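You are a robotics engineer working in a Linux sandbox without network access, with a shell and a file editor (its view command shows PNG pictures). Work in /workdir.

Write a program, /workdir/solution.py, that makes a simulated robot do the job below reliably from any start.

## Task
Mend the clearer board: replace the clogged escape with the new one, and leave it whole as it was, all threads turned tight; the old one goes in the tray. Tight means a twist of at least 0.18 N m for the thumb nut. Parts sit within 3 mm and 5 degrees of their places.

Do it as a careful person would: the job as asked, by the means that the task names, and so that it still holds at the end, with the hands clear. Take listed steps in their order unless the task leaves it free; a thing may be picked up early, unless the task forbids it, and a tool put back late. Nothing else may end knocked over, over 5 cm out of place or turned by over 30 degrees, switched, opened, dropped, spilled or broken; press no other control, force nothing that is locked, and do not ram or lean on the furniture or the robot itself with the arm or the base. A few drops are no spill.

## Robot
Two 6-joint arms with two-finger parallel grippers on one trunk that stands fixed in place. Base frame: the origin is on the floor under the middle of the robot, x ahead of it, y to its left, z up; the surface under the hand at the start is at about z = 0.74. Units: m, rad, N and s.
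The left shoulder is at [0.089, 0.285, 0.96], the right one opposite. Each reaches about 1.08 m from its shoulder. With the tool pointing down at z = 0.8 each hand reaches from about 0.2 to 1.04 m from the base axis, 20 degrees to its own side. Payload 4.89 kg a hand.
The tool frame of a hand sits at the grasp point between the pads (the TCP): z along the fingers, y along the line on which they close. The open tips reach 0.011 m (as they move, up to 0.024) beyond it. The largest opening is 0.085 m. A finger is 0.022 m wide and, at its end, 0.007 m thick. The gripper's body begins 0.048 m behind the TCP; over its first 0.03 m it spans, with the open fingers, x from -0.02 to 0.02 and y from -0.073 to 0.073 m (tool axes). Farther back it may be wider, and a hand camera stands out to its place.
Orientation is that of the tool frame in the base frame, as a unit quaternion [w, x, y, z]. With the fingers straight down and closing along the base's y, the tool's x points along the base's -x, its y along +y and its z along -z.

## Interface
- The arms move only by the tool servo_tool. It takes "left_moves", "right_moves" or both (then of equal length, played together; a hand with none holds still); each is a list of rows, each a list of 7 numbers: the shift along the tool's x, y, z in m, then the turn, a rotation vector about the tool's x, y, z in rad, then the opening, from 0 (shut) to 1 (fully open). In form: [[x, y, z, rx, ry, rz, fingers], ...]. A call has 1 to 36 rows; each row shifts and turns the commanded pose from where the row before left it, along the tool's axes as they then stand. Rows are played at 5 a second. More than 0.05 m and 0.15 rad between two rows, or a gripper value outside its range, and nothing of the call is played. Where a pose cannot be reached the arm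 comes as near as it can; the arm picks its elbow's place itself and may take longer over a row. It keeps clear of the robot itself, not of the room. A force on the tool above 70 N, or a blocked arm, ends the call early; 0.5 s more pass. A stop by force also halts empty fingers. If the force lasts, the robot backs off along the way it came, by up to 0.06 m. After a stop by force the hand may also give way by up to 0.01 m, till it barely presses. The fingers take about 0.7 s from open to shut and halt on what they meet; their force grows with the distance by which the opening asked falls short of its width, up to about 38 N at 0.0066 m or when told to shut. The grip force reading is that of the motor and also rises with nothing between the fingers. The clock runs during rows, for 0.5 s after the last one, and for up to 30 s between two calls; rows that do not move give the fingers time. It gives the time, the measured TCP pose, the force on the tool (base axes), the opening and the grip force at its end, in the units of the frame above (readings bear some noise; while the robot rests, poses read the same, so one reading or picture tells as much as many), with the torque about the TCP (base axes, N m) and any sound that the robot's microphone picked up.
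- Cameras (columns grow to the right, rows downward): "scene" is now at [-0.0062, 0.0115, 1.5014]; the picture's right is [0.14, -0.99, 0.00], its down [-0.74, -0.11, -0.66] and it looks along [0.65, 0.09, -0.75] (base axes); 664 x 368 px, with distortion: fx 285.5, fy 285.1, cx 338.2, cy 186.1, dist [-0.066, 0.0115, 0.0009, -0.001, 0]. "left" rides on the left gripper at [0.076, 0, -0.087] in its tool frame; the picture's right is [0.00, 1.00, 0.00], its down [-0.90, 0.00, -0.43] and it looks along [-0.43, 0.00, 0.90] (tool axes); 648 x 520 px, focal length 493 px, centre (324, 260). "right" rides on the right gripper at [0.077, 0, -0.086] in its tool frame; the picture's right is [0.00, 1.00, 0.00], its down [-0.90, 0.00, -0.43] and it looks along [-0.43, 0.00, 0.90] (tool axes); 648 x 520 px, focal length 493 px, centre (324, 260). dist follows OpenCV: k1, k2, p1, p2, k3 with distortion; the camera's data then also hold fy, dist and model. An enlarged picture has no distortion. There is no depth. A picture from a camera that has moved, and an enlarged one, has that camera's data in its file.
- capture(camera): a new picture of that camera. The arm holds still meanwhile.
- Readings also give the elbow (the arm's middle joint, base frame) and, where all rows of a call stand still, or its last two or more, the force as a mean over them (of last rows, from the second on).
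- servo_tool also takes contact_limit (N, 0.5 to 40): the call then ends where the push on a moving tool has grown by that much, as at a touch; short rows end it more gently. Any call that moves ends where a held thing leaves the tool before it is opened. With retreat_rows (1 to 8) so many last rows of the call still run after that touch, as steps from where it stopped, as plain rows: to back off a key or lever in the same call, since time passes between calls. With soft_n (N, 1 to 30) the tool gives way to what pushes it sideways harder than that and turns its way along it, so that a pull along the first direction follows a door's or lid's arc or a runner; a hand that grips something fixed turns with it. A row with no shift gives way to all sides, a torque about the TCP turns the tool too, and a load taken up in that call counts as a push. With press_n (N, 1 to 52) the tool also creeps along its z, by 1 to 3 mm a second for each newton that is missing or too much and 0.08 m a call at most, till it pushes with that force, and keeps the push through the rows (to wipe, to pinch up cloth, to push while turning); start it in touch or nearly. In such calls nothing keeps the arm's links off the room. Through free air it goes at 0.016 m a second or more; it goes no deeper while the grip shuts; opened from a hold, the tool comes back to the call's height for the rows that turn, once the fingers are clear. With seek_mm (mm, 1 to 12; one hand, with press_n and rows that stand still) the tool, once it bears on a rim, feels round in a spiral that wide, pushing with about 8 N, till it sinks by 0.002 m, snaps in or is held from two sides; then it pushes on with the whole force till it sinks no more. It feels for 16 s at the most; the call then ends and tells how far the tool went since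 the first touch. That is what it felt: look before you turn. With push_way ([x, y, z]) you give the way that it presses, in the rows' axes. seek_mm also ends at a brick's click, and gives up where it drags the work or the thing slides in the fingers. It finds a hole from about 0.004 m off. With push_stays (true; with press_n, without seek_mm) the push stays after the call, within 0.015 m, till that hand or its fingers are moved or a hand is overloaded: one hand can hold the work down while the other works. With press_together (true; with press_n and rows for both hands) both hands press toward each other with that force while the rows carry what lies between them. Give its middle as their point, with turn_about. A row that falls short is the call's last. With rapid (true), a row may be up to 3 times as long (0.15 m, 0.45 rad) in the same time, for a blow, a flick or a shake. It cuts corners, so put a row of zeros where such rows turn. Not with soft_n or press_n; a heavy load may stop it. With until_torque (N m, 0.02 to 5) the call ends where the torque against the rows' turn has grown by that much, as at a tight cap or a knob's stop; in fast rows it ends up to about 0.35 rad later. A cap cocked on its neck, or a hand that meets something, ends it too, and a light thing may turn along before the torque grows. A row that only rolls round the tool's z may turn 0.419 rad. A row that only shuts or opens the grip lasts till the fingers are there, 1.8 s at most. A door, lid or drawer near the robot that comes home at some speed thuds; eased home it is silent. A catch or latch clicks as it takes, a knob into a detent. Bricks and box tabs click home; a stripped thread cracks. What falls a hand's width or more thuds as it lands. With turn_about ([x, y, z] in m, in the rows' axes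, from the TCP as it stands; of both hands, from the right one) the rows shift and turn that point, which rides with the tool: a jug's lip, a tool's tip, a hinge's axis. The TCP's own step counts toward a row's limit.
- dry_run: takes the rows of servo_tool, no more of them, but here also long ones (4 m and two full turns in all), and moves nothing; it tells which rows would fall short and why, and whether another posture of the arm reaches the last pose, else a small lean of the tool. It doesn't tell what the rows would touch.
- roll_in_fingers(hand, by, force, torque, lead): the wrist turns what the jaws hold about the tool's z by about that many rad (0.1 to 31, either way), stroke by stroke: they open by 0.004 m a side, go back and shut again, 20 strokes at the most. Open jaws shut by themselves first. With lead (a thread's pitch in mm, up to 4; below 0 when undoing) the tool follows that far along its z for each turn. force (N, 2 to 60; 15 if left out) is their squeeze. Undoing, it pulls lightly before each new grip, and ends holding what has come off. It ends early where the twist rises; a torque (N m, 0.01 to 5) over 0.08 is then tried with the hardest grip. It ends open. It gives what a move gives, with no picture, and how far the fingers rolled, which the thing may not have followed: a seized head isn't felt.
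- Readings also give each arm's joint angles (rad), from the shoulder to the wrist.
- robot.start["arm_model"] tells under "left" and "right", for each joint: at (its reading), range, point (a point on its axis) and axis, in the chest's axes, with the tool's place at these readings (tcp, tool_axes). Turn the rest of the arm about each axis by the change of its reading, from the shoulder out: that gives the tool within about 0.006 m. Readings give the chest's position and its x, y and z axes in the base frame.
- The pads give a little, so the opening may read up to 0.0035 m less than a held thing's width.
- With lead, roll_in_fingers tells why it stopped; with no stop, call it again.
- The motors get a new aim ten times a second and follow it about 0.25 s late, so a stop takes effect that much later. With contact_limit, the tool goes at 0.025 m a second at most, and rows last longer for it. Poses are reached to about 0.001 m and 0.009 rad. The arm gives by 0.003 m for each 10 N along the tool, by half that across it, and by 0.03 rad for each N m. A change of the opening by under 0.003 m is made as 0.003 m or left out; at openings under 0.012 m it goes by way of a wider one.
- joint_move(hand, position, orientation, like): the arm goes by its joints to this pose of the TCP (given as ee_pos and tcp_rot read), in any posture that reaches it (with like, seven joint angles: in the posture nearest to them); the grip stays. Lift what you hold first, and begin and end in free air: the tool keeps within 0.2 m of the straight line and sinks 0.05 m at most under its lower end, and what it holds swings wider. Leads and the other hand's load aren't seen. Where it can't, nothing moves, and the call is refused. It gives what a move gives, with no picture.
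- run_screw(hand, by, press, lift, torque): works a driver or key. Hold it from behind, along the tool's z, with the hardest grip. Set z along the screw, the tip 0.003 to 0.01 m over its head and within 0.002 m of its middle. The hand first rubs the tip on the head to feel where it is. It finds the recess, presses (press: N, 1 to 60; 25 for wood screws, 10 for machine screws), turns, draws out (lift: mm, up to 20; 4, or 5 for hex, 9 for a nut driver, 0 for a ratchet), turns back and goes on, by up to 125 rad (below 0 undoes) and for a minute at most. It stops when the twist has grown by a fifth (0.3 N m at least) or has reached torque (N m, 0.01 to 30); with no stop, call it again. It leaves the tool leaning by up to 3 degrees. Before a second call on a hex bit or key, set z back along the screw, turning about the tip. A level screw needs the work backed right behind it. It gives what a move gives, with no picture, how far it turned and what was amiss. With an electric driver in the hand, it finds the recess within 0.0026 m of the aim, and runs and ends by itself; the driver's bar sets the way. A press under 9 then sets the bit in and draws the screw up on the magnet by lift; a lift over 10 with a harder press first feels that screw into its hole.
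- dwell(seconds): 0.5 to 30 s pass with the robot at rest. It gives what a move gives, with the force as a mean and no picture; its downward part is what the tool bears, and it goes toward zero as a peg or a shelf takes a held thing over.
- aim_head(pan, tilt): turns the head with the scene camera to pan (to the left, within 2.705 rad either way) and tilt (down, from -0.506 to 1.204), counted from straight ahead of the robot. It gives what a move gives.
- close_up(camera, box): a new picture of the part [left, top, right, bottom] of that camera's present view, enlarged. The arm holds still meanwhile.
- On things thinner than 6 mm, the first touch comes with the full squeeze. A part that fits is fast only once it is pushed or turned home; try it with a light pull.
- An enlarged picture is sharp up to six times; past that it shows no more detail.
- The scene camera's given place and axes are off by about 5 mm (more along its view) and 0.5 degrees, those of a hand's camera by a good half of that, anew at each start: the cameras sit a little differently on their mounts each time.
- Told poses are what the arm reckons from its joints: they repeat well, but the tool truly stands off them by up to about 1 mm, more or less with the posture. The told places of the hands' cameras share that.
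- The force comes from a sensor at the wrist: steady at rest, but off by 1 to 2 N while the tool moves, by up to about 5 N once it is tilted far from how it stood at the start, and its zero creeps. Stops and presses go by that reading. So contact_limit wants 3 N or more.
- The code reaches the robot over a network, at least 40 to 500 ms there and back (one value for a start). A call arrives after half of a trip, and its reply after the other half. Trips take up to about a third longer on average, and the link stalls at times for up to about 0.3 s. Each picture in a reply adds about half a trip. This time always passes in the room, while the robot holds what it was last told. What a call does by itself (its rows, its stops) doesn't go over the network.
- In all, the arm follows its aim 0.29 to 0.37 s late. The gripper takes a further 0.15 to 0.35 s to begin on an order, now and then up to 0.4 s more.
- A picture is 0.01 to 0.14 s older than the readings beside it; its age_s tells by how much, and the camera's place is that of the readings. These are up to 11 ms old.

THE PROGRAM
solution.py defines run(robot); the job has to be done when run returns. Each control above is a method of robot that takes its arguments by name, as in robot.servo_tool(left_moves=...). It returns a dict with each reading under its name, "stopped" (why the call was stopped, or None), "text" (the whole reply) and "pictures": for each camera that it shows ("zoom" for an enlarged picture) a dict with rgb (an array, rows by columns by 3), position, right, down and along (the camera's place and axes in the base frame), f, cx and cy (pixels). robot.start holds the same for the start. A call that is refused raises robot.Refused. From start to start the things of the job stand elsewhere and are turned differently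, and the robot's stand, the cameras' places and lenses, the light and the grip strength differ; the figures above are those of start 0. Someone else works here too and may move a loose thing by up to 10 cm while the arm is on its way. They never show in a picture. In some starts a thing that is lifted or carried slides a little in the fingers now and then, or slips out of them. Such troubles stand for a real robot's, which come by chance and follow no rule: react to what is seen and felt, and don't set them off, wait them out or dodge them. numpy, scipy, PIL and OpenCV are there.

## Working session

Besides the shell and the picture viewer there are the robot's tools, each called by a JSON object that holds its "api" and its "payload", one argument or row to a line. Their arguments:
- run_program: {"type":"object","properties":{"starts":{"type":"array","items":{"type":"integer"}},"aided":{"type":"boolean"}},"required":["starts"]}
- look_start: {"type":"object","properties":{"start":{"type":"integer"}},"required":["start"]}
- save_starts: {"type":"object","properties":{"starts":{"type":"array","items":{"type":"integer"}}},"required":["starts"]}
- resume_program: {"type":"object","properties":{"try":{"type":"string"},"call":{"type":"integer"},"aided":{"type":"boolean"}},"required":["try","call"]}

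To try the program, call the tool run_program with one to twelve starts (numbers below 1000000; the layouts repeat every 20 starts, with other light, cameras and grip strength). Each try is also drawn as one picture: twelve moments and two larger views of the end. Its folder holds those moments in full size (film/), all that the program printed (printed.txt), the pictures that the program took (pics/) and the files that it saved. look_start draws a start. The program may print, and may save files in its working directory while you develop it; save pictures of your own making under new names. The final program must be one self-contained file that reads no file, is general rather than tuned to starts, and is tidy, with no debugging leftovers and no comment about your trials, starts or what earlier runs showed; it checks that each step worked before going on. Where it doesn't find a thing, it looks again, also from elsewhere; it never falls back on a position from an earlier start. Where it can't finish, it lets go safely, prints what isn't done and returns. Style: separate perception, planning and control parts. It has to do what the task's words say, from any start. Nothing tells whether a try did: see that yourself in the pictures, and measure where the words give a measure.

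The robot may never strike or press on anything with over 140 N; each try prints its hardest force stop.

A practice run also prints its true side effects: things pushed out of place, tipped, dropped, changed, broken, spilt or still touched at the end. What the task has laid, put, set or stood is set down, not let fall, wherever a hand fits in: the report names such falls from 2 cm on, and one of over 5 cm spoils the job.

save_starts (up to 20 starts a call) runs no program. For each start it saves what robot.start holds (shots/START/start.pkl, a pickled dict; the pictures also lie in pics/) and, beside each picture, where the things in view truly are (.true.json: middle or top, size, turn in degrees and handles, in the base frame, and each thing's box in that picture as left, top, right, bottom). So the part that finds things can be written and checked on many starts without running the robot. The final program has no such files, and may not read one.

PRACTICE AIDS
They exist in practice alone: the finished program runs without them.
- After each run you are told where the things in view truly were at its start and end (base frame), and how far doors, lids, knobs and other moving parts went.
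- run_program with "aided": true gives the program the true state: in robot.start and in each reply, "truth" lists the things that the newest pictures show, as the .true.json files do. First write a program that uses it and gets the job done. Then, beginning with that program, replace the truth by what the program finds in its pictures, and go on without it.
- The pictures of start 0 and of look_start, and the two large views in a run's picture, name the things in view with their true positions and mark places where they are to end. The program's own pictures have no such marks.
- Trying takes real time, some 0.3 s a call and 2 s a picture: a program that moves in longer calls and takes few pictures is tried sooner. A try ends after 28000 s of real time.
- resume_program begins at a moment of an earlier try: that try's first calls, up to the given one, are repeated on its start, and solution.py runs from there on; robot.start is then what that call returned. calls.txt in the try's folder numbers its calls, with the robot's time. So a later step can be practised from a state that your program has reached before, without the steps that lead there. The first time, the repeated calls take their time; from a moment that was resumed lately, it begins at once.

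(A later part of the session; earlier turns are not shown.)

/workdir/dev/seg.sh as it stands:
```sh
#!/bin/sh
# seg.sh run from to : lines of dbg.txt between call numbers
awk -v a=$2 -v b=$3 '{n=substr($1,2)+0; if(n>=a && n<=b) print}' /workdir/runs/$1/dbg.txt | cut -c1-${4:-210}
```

```bash
cd /workdir && dev/seg.sh 014_start14 300 322 170; echo ...; dev/seg.sh 014_start14 655 700 250 | grep -v "find NUT"; echo;  dev/seg.sh 014_start3 262 280 170; echo; dev/seg.sh 014_start0 258 330 170 | grep -v " rows"
```

```text
[300]    l t612 14 rows {'until_torque': 0.1} [770.8 178.5 803.7] j7 -0.187 F [1.6, -1.0, 0.2] Tz -0.11 w 0.0252 39.8 stopped in row 11 (left hand): the torque grew by th
[301]    l t613 4 rows {'until_torque': 0.1} [770.8 178.5 803.6] j7 -0.255 F [0.4, -0.2, -0.2] Tz -0.11 w 0.0252 40.1 stopped in row 2 (left hand): the torque grew by the
[302]    l t614 4 rows {'until_torque': 0.1} [770.9 178.5 803.6] j7 -0.298 F [0.6, -0.1, -0.1] Tz -0.12 w 0.0252 39.8 stopped in row 2 (left hand): the torque grew by the
[303]    l t615 4 rows {'until_torque': 0.1} [770.9 178.5 803.6] j7 -0.298 F [0.5, 0.4, 0.5] Tz -0.15 w 0.0252 39.2 stopped in row 2 (left hand): the torque grew by the a
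[304]    l t617 1 rows  [770.9 178.5 803.6] j7 -0.279 F [0.4, 0.4, 0.3] Tz -0.01 w 0.0372 0.1  
[305]    l t619 8 rows  [770.9 178.6 802.7] j7 2.845 F [1.1, 0.2, 0.6] Tz -0.01 w 0.0372 0.0  
[306]    l t621 1 rows  [770.9 178.6 802.8] j7 2.845 F [1.2, 0.3, 0.3] Tz -0.01 w 0.0252 39.8  
[307]    l t622 14 rows {'until_torque': 0.1} [770.9 178.5 802.7] j7 2.716 F [0.8, 0.1, 0.4] Tz -0.21 w 0.0252 39.8 stopped in row 2 (left hand): the torque grew by the a
[308]    l t623 14 rows {'until_torque': 0.1} [770.9 178.5 802.7] j7 2.735 F [0.9, -0.2, 0.4] Tz -0.21 w 0.0252 40.0 stopped in row 2 (left hand): the torque grew by the 
[309]    l t624 14 rows {'until_torque': 0.1} [771.  178.5 802.7] j7 2.697 F [0.5, 0.2, 0.2] Tz -0.23 w 0.0252 39.2 stopped in row 2 (left hand): the torque grew by the a
[310]    l t625 14 rows {'until_torque': 0.1} [771.  178.5 802.7] j7 2.693 F [1.1, 0.1, 0.2] Tz -0.26 w 0.0252 39.6 stopped in row 2 (left hand): the torque grew by the a
[311]    l t626 1 rows  [771.  178.5 802.7] j7 2.71 F [0.6, -0.1, 0.4] Tz -0.01 w 0.0372 0.1  
[312]    l t627 1 rows  [771.  178.5 802.7] j7 2.85 F [0.8, 0.2, -0.1] Tz 0.01 w 0.0372 0.1  
[313]    l t628 1 rows  [771.  178.5 802.8] j7 2.852 F [0.7, -1.1, -0.1] Tz -0.01 w 0.0255 40.2  
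[314]    l t630 14 rows {'until_torque': 0.1} [771.  178.5 802.8] j7 2.789 F [0.9, 0.9, 0.5] Tz -0.18 w 0.0252 39.3 stopped in row 2 (left hand): the torque grew by the a
[315]    l t630 14 rows {'until_torque': 0.1} [771.1 178.5 802.8] j7 2.744 F [0.3, -0.3, 1.1] Tz -0.18 w 0.0252 39.7 stopped in row 2 (left hand): the torque grew by the 
[316]    l t632 14 rows {'until_torque': 0.1} [771.1 178.4 802.8] j7 2.747 F [1.8, 0.2, 0.0] Tz -0.21 w 0.0252 39.7 stopped in row 2 (left hand): the torque grew by the a
[317]    l t632 14 rows {'until_torque': 0.1} [771.1 178.4 802.8] j7 2.697 F [1.0, -0.1, 0.6] Tz -0.23 w 0.0252 39.7 stopped in row 2 (left hand): the torque grew by the 
[318]    l t634 1 rows  [771.1 178.4 802.8] j7 2.744 F [0.2, 0.0, 0.6] Tz -0.02 w 0.0372 0.1  
[319]    l t635 1 rows  [771.1 178.4 802.8] j7 2.85 F [0.6, 0.2, 0.8] Tz -0.01 w 0.0372 0.0  
[320]    l t636 1 rows  [771.2 178.4 802.9] j7 2.85 F [0.2, -0.5, 0.4] Tz -0.08 w 0.0255 39.8  
[321]    l t638 14 rows {'until_torque': 0.1} [771.1 178.4 802.9] j7 2.745 F [0.0, -0.3, 1.2] Tz -0.22 w 0.0252 40.3 stopped in row 3 (left hand): the torque grew by the 
[322]    l t638 14 rows {'until_torque': 0.1} [771.2 178.4 802.9] j7 2.716 F [0.1, 0.2, 0.2] Tz -0.22 w 0.0252 40.6 stopped in row 2 (left hand): the torque grew by the a
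...
[655]    l t1013 1 rows  [770.8 174.5 803.2] j7 2.854 F [0.0, -0.4, -0.4] Tz 0.0 w 0.0372 0.0  
[656]    l t1014 1 rows  [770.8 174.6 803.3] j7 2.854 F [0.8, 0.1, -0.2] Tz -0.07 w 0.0255 40.0  
[657]    l t1015 14 rows {'until_torque': 0.1} [770.8 174.5 803.3] j7 2.768 F [0.2, 0.1, -0.2] Tz -0.15 w 0.0252 40.0 stopped in row 2 (left hand): the torque grew by the amount asked 
[658]    l t1016 14 rows {'until_torque': 0.1} [770.8 174.5 803.3] j7 2.789 F [-0.6, 0.0, 0.5] Tz -0.17 w 0.0252 39.4 stopped in row 2 (left hand): the torque grew by the amount asked 
[659]    l t1017 14 rows {'until_torque': 0.1} [770.7 174.5 803.3] j7 2.745 F [0.2, -0.1, -0.2] Tz -0.19 w 0.0252 39.8 stopped in row 2 (left hand): the torque grew by the amount asked 
[660]    l t1018 14 rows {'until_torque': 0.1} [770.8 174.5 803.3] j7 2.754 F [-0.2, 0.1, -0.3] Tz -0.19 w 0.0252 39.8 stopped in row 2 (left hand): the torque grew by the amount asked 
[661]    l t1020 1 rows  [770.8 174.5 803.3] j7 2.772 F [0.3, 0.2, -0.5] Tz -0.01 w 0.0372 0.2  
[662]    l t1021 1 rows  [770.8 174.5 803.3] j7 2.852 F [-0.2, -0.3, 0.0] Tz 0.0 w 0.0372 0.1  
[663]    l t1022 1 rows  [770.8 174.6 803.4] j7 2.85 F [-0.4, -0.8, -0.3] Tz -0.08 w 0.0255 39.9  
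[664]    l t1023 14 rows {'until_torque': 0.1} [770.5 173.9 803.3] j7 2.719 F [-1.9, 0.5, 5.8] Tz 0.0 w 0.0333 26.1 stopped in row 2 (left hand): the torque grew by the amount asked 
[664] >>> Setback: the left nut is not between the fingers
[665]    l t1026 30 rows  [ 758.4  165.1 1046.1] j7 2.267 F [-0.2, -0.4, -0.1] Tz 0.0 w 0.0 29.5 stopped in row 12 (left hand): the held thing left the tool ['heard: thud']
[665] >>> Setback: the left hand did not get where it was sent
[666]    l t1031 21 rows  [ 708.6  135.4 1044.9] j7 0.089 F [0.5, -0.2, 0.1] Tz -0.01 w 0.0 29.8  ['heard: thud, thud']
[667]    TRUE [('clearer', 0.732, 0.202, 0.761, -125.0, 0), ('new esc', 0.732, 0.201, 0.762, -125.0, 0), ('perfora', 0.732, 0.2, 0.778, -125.0, 0), ('thumb n', 0.761, 0.242, 0.78, -89.0, 0), ('thumb n', 1.092, -1.818, 0.013, -65.0, 90)]
[667]   find BOARD_EDGES (763.3 128.5 764.0 | 82.4 tilt 0.0) [0.43, 0.37, 0.31, 0.27] (724.5 178.2 764.0 | 58.0 tilt 0.0)
[667]   find BOARD_EDGES (763.3 128.5 764.0 | 82.4 tilt 0.0) [0.83, 0.83, 0.83, 0.37] (720.3 184.9 764.0 | 54.6 tilt 0.0)
[668]    l t1034 7 rows  [ 664.7  192.  1045.3] j7 0.017 F [0.2, -0.8, 0.2] Tz 0.0 w 0.0 29.6  
[669]    TRUE [('thumb n', 1.083, -1.799, 0.013, 115.0, 90)]
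[669]   find BOARD_EDGES (720.3 184.9 764.0 | 54.6 tilt 0.0) [0.92, 0.75, 0.73, 0.63] (731.6 200.9 764.0 | 54.7 tilt 0.0)
[670]    l t1038 13 rows  [744.6 192.  852.8] j7 -0.482 F [0.3, -0.2, -0.4] Tz 0.01 w 0.0 29.4  
[671]   dots (731.8 199.2 772.0 | 54.8 tilt 0.0)
[672]    l t1040 1 rows  [744.6 192.  853. ] j7 -0.482 F [-0.2, 0.1, -0.1] Tz 0.0 w 0.04 0.0  
[673]    l t1042 7 rows  [779.4 227.4 853.2] j7 -0.536 F [-0.2, -0.8, -0.3] Tz -0.01 w 0.04 0.1  
[675]   find BORE_EDGES (760.6 241.1 787.0 | 54.8 tilt 0.0) [1.0, 1.0, 1.0, 1.0] (760.5 241.0 787.0 | 54.8 tilt 0.0)
[676]    l t1045 2 rows  [761.3 241.5 830.9] j7 -0.553 F [-0.1, -1.3, -0.5] Tz 0.0 w 0.04 0.0  
[677]    l t1047 9 rows {'contact_limit': 4.0} [760.9 241.2 800.5] j7 -0.553 F [0.0, -0.6, 0.4] Tz 0.0 w 0.04 0.1  
[678]    l t1049 6 rows  [760.9 241.1 800.5] j7 -2.847 F [0.2, -0.3, 0.3] Tz 0.01 w 0.04 0.1  
[679]    l t1051 1 rows  [760.9 241.5 800.6] j7 -2.847 F [0.0, 1.5, 1.0] Tz 0.07 w 0.0252 39.5  
[680]    l t1054 14 rows  [760.9 241.3 801.5] j7 2.84 F [-0.8, 0.2, -0.1] Tz -0.35 w 0.026 39.2  
[681]    l t1056 3 rows  [760.8 241.4 801.5] j7 2.848 F [-0.4, 0.4, -4.1] Tz -0.02 w 0.026 39.9  
[682]    l t1057 3 rows  [761.  241.3 801.5] j7 2.848 F [-1.1, 1.1, -0.1] Tz -0.06 w 0.026 40.4  
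[683]    l t1059 1 rows  [761.  241.3 801.6] j7 2.848 F [0.2, 0.3, 0.0] Tz -0.01 w 0.0377 0.0  
[684]    l t1062 14 rows  [760.7 241.3 804. ] j7 -2.847 F [0.3, 0.0, -0.3] Tz -0.01 w 0.0377 0.1  
[685]    l t1064 1 rows  [760.7 241.  804.2] j7 -2.848 F [0.1, -0.3, 0.8] Tz 0.02 w 0.026 39.6  
[686]    l t1068 14 rows  [760.5 241.3 805.3] j7 2.852 F [0.0, 0.3, 0.0] Tz 0.01 w 0.0 31.9 stopped in row 14 (left hand): the held thing left the tool 
[686] >>> Setback: the left nut is not between the fingers
[687]    l t1075 35 rows  [ 686.9  231.1 1045.2] j7 -0.524 F [0.8, 0.0, 0.9] Tz 0.0 w 0.0 32.6  
[688]    TRUE [('clearer', 0.768, 0.173, 0.761, -104.0, 0), ('new esc', 0.768, 0.172, 0.762, -104.0, 0), ('perfora', 0.768, 0.172, 0.778, -104.0, 0), ('thumb n', 0.78, 0.222, 0.78, -66.0, 0)]
[688]   find BOARD_EDGES (731.8 199.2 764.0 | 54.8 tilt 0.0) [0.91, 0.72, 0.72, 0.68] (767.6 172.1 764.0 | 75.8 tilt 0.0)
[689]    l t1078 6 rows  [ 722.6  204.1 1045.1] j7 -0.496 F [0.2, 0.5, -0.6] Tz 0.0 w 0.0 32.1  
[690]   find BOARD_EDGES (767.6 172.1 764.0 | 75.8 tilt 0.0) [0.93, 0.77, 0.75, 0.62] (767.5 171.9 764.0 | 75.8 tilt 0.0)
[691]    l t1082 12 rows  [782.6 167.7 852.8] j7 -0.094 F [0.2, -0.7, 0.7] Tz 0.02 w 0.0 31.4  
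[692]   dots (768.1 170.9 772.0 | 75.8 tilt 0.0)
[693]    l t1084 1 rows  [782.7 167.7 852.9] j7 -0.094 F [0.0, -0.6, 0.8] Tz 0.03 w 0.04 0.0  
[694]    l t1086 7 rows  [802.5 213.8 855.1] j7 -0.152 F [0.2, -0.2, -0.4] Tz 0.0 w 0.04 0.0  
[696]   find BORE_EDGES (776.7 221.4 796.0 | 75.8 tilt 0.0) [0.42, 0.4, 0.4, 0.4] (777.0 221.5 796.0 | 75.8 tilt 0.0)
[696] >>> Setback: the left nut's bore does not show
[697]    l t1090 12 rows  [ 714.5  184.8 1045.6] j7 -0.098 F [0.2, -0.3, -0.2] Tz 0.0 w 0.04 0.1  
[698]   find BOARD_EDGES (768.1 170.9 764.0 | 75.8 tilt 0.0) [0.95, 0.95, 0.81, 0.8] (767.6 172.8 764.0 | 75.8 tilt 0.0)
[699]    l t1094 11 rows  [783.6 169.  853.4] j7 -0.087 F [-0.3, 0.1, 0.8] Tz 0.0 w 0.04 0.1  
[700]   dots (768.0 170.9 772.0 | 75.8 tilt 0.0)

[262]    l t479 1 rows  [443.4  51.  852.8] j7 0.511 F [-0.2, 0.0, 0.4] Tz 0.0 w 0.04 0.1  
[263]    l t481 7 rows  [508.8 111.  831.7] j7 0.354 F [0.7, 0.1, 0.5] Tz -0.01 w 0.04 0.1  
[264]   find NUT_EDGES (486.5 110.8 769.0 | -0.2 tilt 0.0) [0.92, 0.14, 0.11, 0.06] (489.0 110.8 769.0 | -0.2 tilt 0.0)
[265]   find BORE_EDGES (489.0 110.8 769.0 | -0.2 tilt 0.0) [1.0, 1.0, 1.0, 1.0] (489.0 110.8 769.0 | -0.2 tilt 0.0)
[266]    l t482 2 rows  [488.7 111.5 811.9] j7 0.367 F [0.1, 0.0, 0.4] Tz 0.0 w 0.04 0.1  
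[267]    l t485 9 rows {'contact_limit': 4.0} [488.8 111.6 782.5] j7 0.372 F [0.2, 0.0, 0.8] Tz 0.0 w 0.04 0.0  
[268]    l t486 1 rows  [488.9 111.6 782.5] j7 0.372 F [0.2, 0.1, 1.0] Tz 0.0 w 0.0252 37.5  
[269]    l t488 5 rows  [488.7 111.2 819.1] j7 0.372 F [-0.4, -0.2, -0.7] Tz -0.01 w 0.0252 37.7  
[270]    l t489 2 rows  [488.7 111.2 819. ] j7 0.372 F [-0.4, -0.1, -0.7] Tz -0.01 w 0.0252 38.0  
[271]    l t494 18 rows  [427.5 100.1 819.4] j7 2.766 F [0.0, -0.2, 0.2] Tz -0.01 w 0.0252 38.2  
[272]    l t495 2 rows  [413.1 116.9 819.7] j7 2.679 F [0.6, -0.3, 0.1] Tz 0.01 w 0.0252 38.0  
[273]    TRUE [('thumb n', 0.414, 0.116, 0.799, 27.0, 1)]
[273]   find STUD_EDGES (428.0 100.8 782.0 | 90.0 tilt 0.0) [0.75, 0.71, 0.44, 0.42] (427.2 100.7 782.0 | 90.0 tilt 0.0)
[273] find_studs (427.2 50.7 754.0 | 90.0 tilt 0.0)
[274]   find BORE_EDGES (413.6 117.5 806.2 | 129.6 tilt 0.1) [1.0, 1.0, 1.0, 1.0] (415.3 115.8 806.2 | 129.6 tilt 0.1)
[274] >>> Setback: the left nut has slid in the fingers
[275]    l t496 2 rows  [413.2 116.9 819.8] j7 2.679 F [0.4, -0.3, 0.2] Tz 0.01 w 0.0252 37.6  
[276]    l t497 2 rows  [413.2 116.9 819.8] j7 2.679 F [0.5, -0.1, 0.1] Tz 0.01 w 0.0252 38.1  
[277]    l t501 18 rows  [489.6 112.3 819.2] j7 0.368 F [-0.8, 0.4, 0.3] Tz 0.0 w 0.0252 37.4  
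[278]    l t502 2 rows  [489.5 112.3 819.2] j7 0.37 F [-1.0, 0.6, 0.5] Tz 0.01 w 0.0252 38.1  
[279]    l t508 31 rows {'contact_limit': 4.0} [488.6 111.5 782.2] j7 0.372 F [-0.7, 0.3, 1.2] Tz 0.0 w 0.0252 37.9 stopped in row 27 (left hand): TOUCH 
[279] lower ('left nut', -0.3)
[280]    l t510 1 rows  [488.6 111.5 782.2] j7 0.372 F [-0.5, 0.2, 0.8] Tz 0.0 w 0.0372 0.0  

[258]   dots (675.8 136.8 772.0 | 106.2 tilt 0.0)
[261]   find NUT_EDGES (716.6 211.0 769.0 | 15.9 tilt 0.0) [0.65, 0.64, 0.39, 0.08] (719.3 211.6 769.0 | 15.9 tilt 0.0)
[262]   find BORE_EDGES (719.3 211.6 769.0 | 15.9 tilt 0.0) [0.75, 0.75, 0.75, 0.75] (719.4 211.3 769.0 | 15.9 tilt 0.0)
[270]    TRUE [('thumb n', 0.645, 0.197, 0.798, 43.0, 1)]
[270]   find STUD_EDGES (661.9 184.8 782.0 | 106.2 tilt 0.0) [0.42, 0.33, 0.33, 0.31] (666.3 181.7 782.0 | 106.2 tilt 0.0)
[270] >>> Setback: a stud is not where the board was last seen
[275] lower ('left nut', 0.1)
[279]    TRUE [('thumb n', 0.717, 0.211, 0.762, -87.0, 0)]
[279]   find BOARD_EDGES (675.8 136.8 764.0 | 106.2 tilt 0.0) [0.95, 0.94, 0.81, 0.8] (675.1 137.1 764.0 | 106.1 tilt 0.0)
[281]   dots (676.0 136.8 772.0 | 106.2 tilt 0.0)
[284]   find NUT_EDGES (718.6 211.8 769.0 | 16.2 tilt 0.0) [0.44, 0.44, 0.42, 0.03] (718.9 210.9 769.0 | 16.2 tilt 0.0)
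[284]   find NUT_EDGES (718.6 211.8 769.0 | 16.2 tilt 0.0) [0.44, 0.17, 0.11, 0.03] (718.9 210.9 769.0 | 16.2 tilt 0.0)
[284]   find NUT_EDGES (718.6 211.8 787.0 | 16.2 tilt 0.0) [0.25, 0.24, 0.11, 0.06] (681.5 162.5 787.0 | 16.2 tilt 0.0)
[284]   find NUT_EDGES (718.6 211.8 755.0 | 16.2 tilt 0.0) [0.25, 0.25, 0.2, 0.19] (718.9 210.5 755.0 | 16.2 tilt 0.0)
[284]   find NUT_EDGES (718.6 211.8 796.0 | 16.2 tilt 0.0) [0.19, 0.08, 0.06, 0.0] (705.9 206.9 796.0 | 16.2 tilt 0.0)
[284]   find NUT_EDGES (718.6 211.8 779.0 | 16.2 tilt 0.0) [0.22, 0.22, 0.22, 0.11] (715.5 209.8 779.0 | 16.2 tilt 0.0)
[284]   find NUT_EDGES (718.6 211.8 761.0 | 16.2 tilt 0.0) [0.19, 0.17, 0.06, 0.03] (673.8 214.0 761.0 | 16.2 tilt 0.0)
[286]   find NUT_EDGES (718.6 211.8 769.0 | 16.2 tilt 0.0) [1.0, 0.75, 0.33, 0.17] (718.7 211.1 769.0 | 16.2 tilt 0.0)
[288]   find NUT_EDGES (718.7 211.1 769.0 | 16.2 tilt 0.0) [0.5, 0.39, 0.25, 0.22] (718.8 211.0 769.0 | 16.2 tilt 0.0)
[288]   find NUT_EDGES (718.7 211.1 769.0 | 16.2 tilt 0.0) [0.5, 0.19, 0.14, 0.11] (718.8 211.0 769.0 | 16.2 tilt 0.0)
[288]   find NUT_EDGES (718.7 211.1 787.0 | 16.2 tilt 0.0) [0.26, 0.19, 0.17, 0.08] (672.0 211.4 787.0 | 16.2 tilt 0.0)
[288]   find NUT_EDGES (718.7 211.1 755.0 | 16.2 tilt 0.0) [0.33, 0.25, 0.23, 0.17] (718.6 210.8 755.0 | 16.2 tilt 0.0)
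[288]   find NUT_EDGES (718.7 211.1 796.0 | 16.2 tilt 0.0) [0.19, 0.11, 0.11, 0.06] (680.2 165.6 796.0 | 16.2 tilt 0.0)
[288]   find NUT_EDGES (718.7 211.1 779.0 | 16.2 tilt 0.0) [0.25, 0.22, 0.22, 0.19] (715.2 209.9 779.0 | 16.2 tilt 0.0)
[288]   find NUT_EDGES (718.7 211.1 761.0 | 16.2 tilt 0.0) [0.29, 0.14, 0.03, 0.03] (721.1 211.4 761.0 | 16.2 tilt 0.0)
[290]   find NUT_EDGES (718.7 211.1 769.0 | 16.2 tilt 0.0) [0.93, 0.86, 0.36, 0.1] (718.4 211.1 769.0 | 16.2 tilt 0.0)
[292]   find NUT_EDGES (718.4 211.1 769.0 | 16.2 tilt 0.0) [0.56, 0.56, 0.47, 0.11] (718.6 211.3 769.0 | 16.2 tilt 0.0)
[293]   find BORE_EDGES (718.6 211.4 769.0 | 16.2 tilt 0.0) [0.62, 0.62, 0.62, 0.62] (718.6 211.2 769.0 | 16.2 tilt 0.0)
[301]    TRUE [('thumb n', 0.645, 0.196, 0.799, 43.0, 0)]
[301]   find STUD_EDGES (662.1 184.9 782.0 | 106.2 tilt 0.0) [0.44, 0.42, 0.4, 0.4] (666.5 181.9 782.0 | 106.2 tilt 0.0)
[301] >>> Setback: a stud is not where the board was last seen
[306] lower ('left nut', 0.0)
[310]   find BOARD_EDGES (676.0 136.8 764.0 | 106.2 tilt 0.0) [0.94, 0.94, 0.79, 0.78] (675.2 136.9 764.0 | 106.1 tilt 0.0)
[312]   dots (675.9 136.8 772.0 | 106.2 tilt 0.0)
[315]   find NUT_EDGES (718.5 211.7 769.0 | 16.3 tilt 0.0) [0.5, 0.5, 0.31, 0.08] (719.1 211.4 769.0 | 16.3 tilt 0.0)
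[315]   find NUT_EDGES (718.5 211.7 769.0 | 16.3 tilt 0.0) [0.5, 0.14, 0.08, 0.03] (719.1 211.4 769.0 | 16.3 tilt 0.0)
[315]   find NUT_EDGES (718.5 211.7 787.0 | 16.3 tilt 0.0) [0.3, 0.22, 0.11, 0.08] (681.5 162.8 787.0 | 16.3 tilt 0.0)
[315]   find NUT_EDGES (718.5 211.7 755.0 | 16.3 tilt 0.0) [0.36, 0.31, 0.22, 0.19] (718.9 211.3 755.0 | 16.3 tilt 0.0)
[315]   find NUT_EDGES (718.5 211.7 796.0 | 16.3 tilt 0.0) [0.14, 0.14, 0.11, 0.11] (709.3 209.9 796.0 | 16.3 tilt 0.0)
[315]   find NUT_EDGES (718.5 211.7 779.0 | 16.3 tilt 0.0) [0.28, 0.22, 0.14, 0.11] (715.6 210.5 779.0 | 16.3 tilt 0.0)
[315]   find NUT_EDGES (718.5 211.7 761.0 | 16.3 tilt 0.0) [0.31, 0.22, 0.11, 0.0] (721.6 211.6 761.0 | 16.3 tilt 0.0)
[317]   find NUT_EDGES (718.5 211.7 769.0 | 16.3 tilt 0.0) [0.96, 0.78, 0.17, 0.14] (719.0 211.2 769.0 | 16.3 tilt 0.0)
[319]   find NUT_EDGES (719.0 211.2 769.0 | 16.3 tilt 0.0) [0.39, 0.39, 0.39, 0.14] (718.8 211.4 769.0 | 16.3 tilt 0.0)
[319]   find NUT_EDGES (719.0 211.2 769.0 | 16.3 tilt 0.0) [0.39, 0.14, 0.11, 0.11] (718.8 211.4 769.0 | 16.3 tilt 0.0)
[319]   find NUT_EDGES (719.0 211.2 787.0 | 16.3 tilt 0.0) [0.28, 0.27, 0.24, 0.22] (681.6 162.8 787.0 | 16.3 tilt 0.0)
[319]   find NUT_EDGES (719.0 211.2 755.0 | 16.3 tilt 0.0) [0.32, 0.31, 0.28, 0.08] (722.0 212.4 755.0 | 16.3 tilt 0.0)
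[319]   find NUT_EDGES (719.0 211.2 796.0 | 16.3 tilt 0.0) [0.22, 0.22, 0.11, 0.08] (710.9 208.9 796.0 | 16.3 tilt 0.0)
[319]   find NUT_EDGES (719.0 211.2 779.0 | 16.3 tilt 0.0) [0.26, 0.19, 0.19, 0.14] (711.4 208.3 779.0 | 16.3 tilt 0.0)
[319]   find NUT_EDGES (719.0 211.2 761.0 | 16.3 tilt 0.0) [0.33, 0.2, 0.03, 0.0] (720.8 211.8 761.0 | 16.3 tilt 0.0)
[321]   find NUT_EDGES (719.0 211.2 769.0 | 16.3 tilt 0.0) [0.96, 0.75, 0.22, 0.12] (718.7 211.5 769.0 | 16.3 tilt 0.0)
[323]   find NUT_EDGES (718.7 211.5 769.0 | 16.3 tilt 0.0) [0.33, 0.17, 0.14, 0.11] (718.8 211.4 769.0 | 16.3 tilt 0.0)
[323]   find NUT_EDGES (718.7 211.5 769.0 | 16.3 tilt 0.0) [0.33, 0.25, 0.17, 0.14] (718.8 211.4 769.0 | 16.3 tilt 0.0)
[323]   find NUT_EDGES (718.7 211.5 787.0 | 16.3 tilt 0.0) [0.3, 0.19, 0.19, 0.17] (681.3 162.7 787.0 | 16.3 tilt 0.0)
[323]   find NUT_EDGES (718.7 211.5 755.0 | 16.3 tilt 0.0) [0.33, 0.24, 0.19, 0.17] (718.5 211.3 755.0 | 16.3 tilt 0.0)
[323]   find NUT_EDGES (718.7 211.5 796.0 | 16.3 tilt 0.0) [0.17, 0.11, 0.08, 0.06] (707.9 208.7 796.0 | 16.3 tilt 0.0)
[323]   find NUT_EDGES (718.7 211.5 779.0 | 16.3 tilt 0.0) [0.25, 0.19, 0.18, 0.0] (672.0 212.0 779.0 | 16.3 tilt 0.0)
[323]   find NUT_EDGES (718.7 211.5 761.0 | 16.3 tilt 0.0) [0.25, 0.22, 0.22, 0.08] (720.7 212.6 761.0 | 16.3 tilt 0.0)
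[325]   find NUT_EDGES (718.7 211.5 769.0 | 16.3 tilt 0.0) [0.94, 0.74, 0.36, 0.12] (719.1 211.3 769.0 | 16.3 tilt 0.0)
[327]   find NUT_EDGES (719.1 211.3 769.0 | 16.3 tilt 0.0) [0.47, 0.28, 0.17, 0.08] (718.8 211.5 769.0 | 16.3 tilt 0.0)
[327]   find NUT_EDGES (719.1 211.3 769.0 | 16.3 tilt 0.0) [0.47, 0.19, 0.17, 0.17] (718.8 211.5 769.0 | 16.3 tilt 0.0)
[327]   find NUT_EDGES (719.1 211.3 787.0 | 16.3 tilt 0.0) [0.17, 0.11, 0.11, 0.08] (671.9 211.3 787.0 | 16.3 tilt 0.0)
[327]   find NUT_EDGES (719.1 211.3 755.0 | 16.3 tilt 0.0) [0.31, 0.25, 0.22, 0.19] (718.5 211.6 755.0 | 16.3 tilt 0.0)
[327]   find NUT_EDGES (719.1 211.3 796.0 | 16.3 tilt 0.0) [0.14, 0.11, 0.11, 0.08] (712.3 209.4 796.0 | 16.3 tilt 0.0)
[327]   find NUT_EDGES (719.1 211.3 779.0 | 16.3 tilt 0.0) [0.22, 0.22, 0.19, 0.14] (715.5 210.3 779.0 | 16.3 tilt 0.0)
[327]   find NUT_EDGES (719.1 211.3 761.0 | 16.3 tilt 0.0) [0.31, 0.17, 0.06, 0.03] (720.8 212.4 761.0 | 16.3 tilt 0.0)
[329]   find NUT_EDGES (719.1 211.3 769.0 | 16.3 tilt 0.0) [0.92, 0.72, 0.36, 0.12] (719.0 211.2 769.0 | 16.3 tilt 0.0)
[329] >>> Setback: the left nut is not where it seemed to be
```

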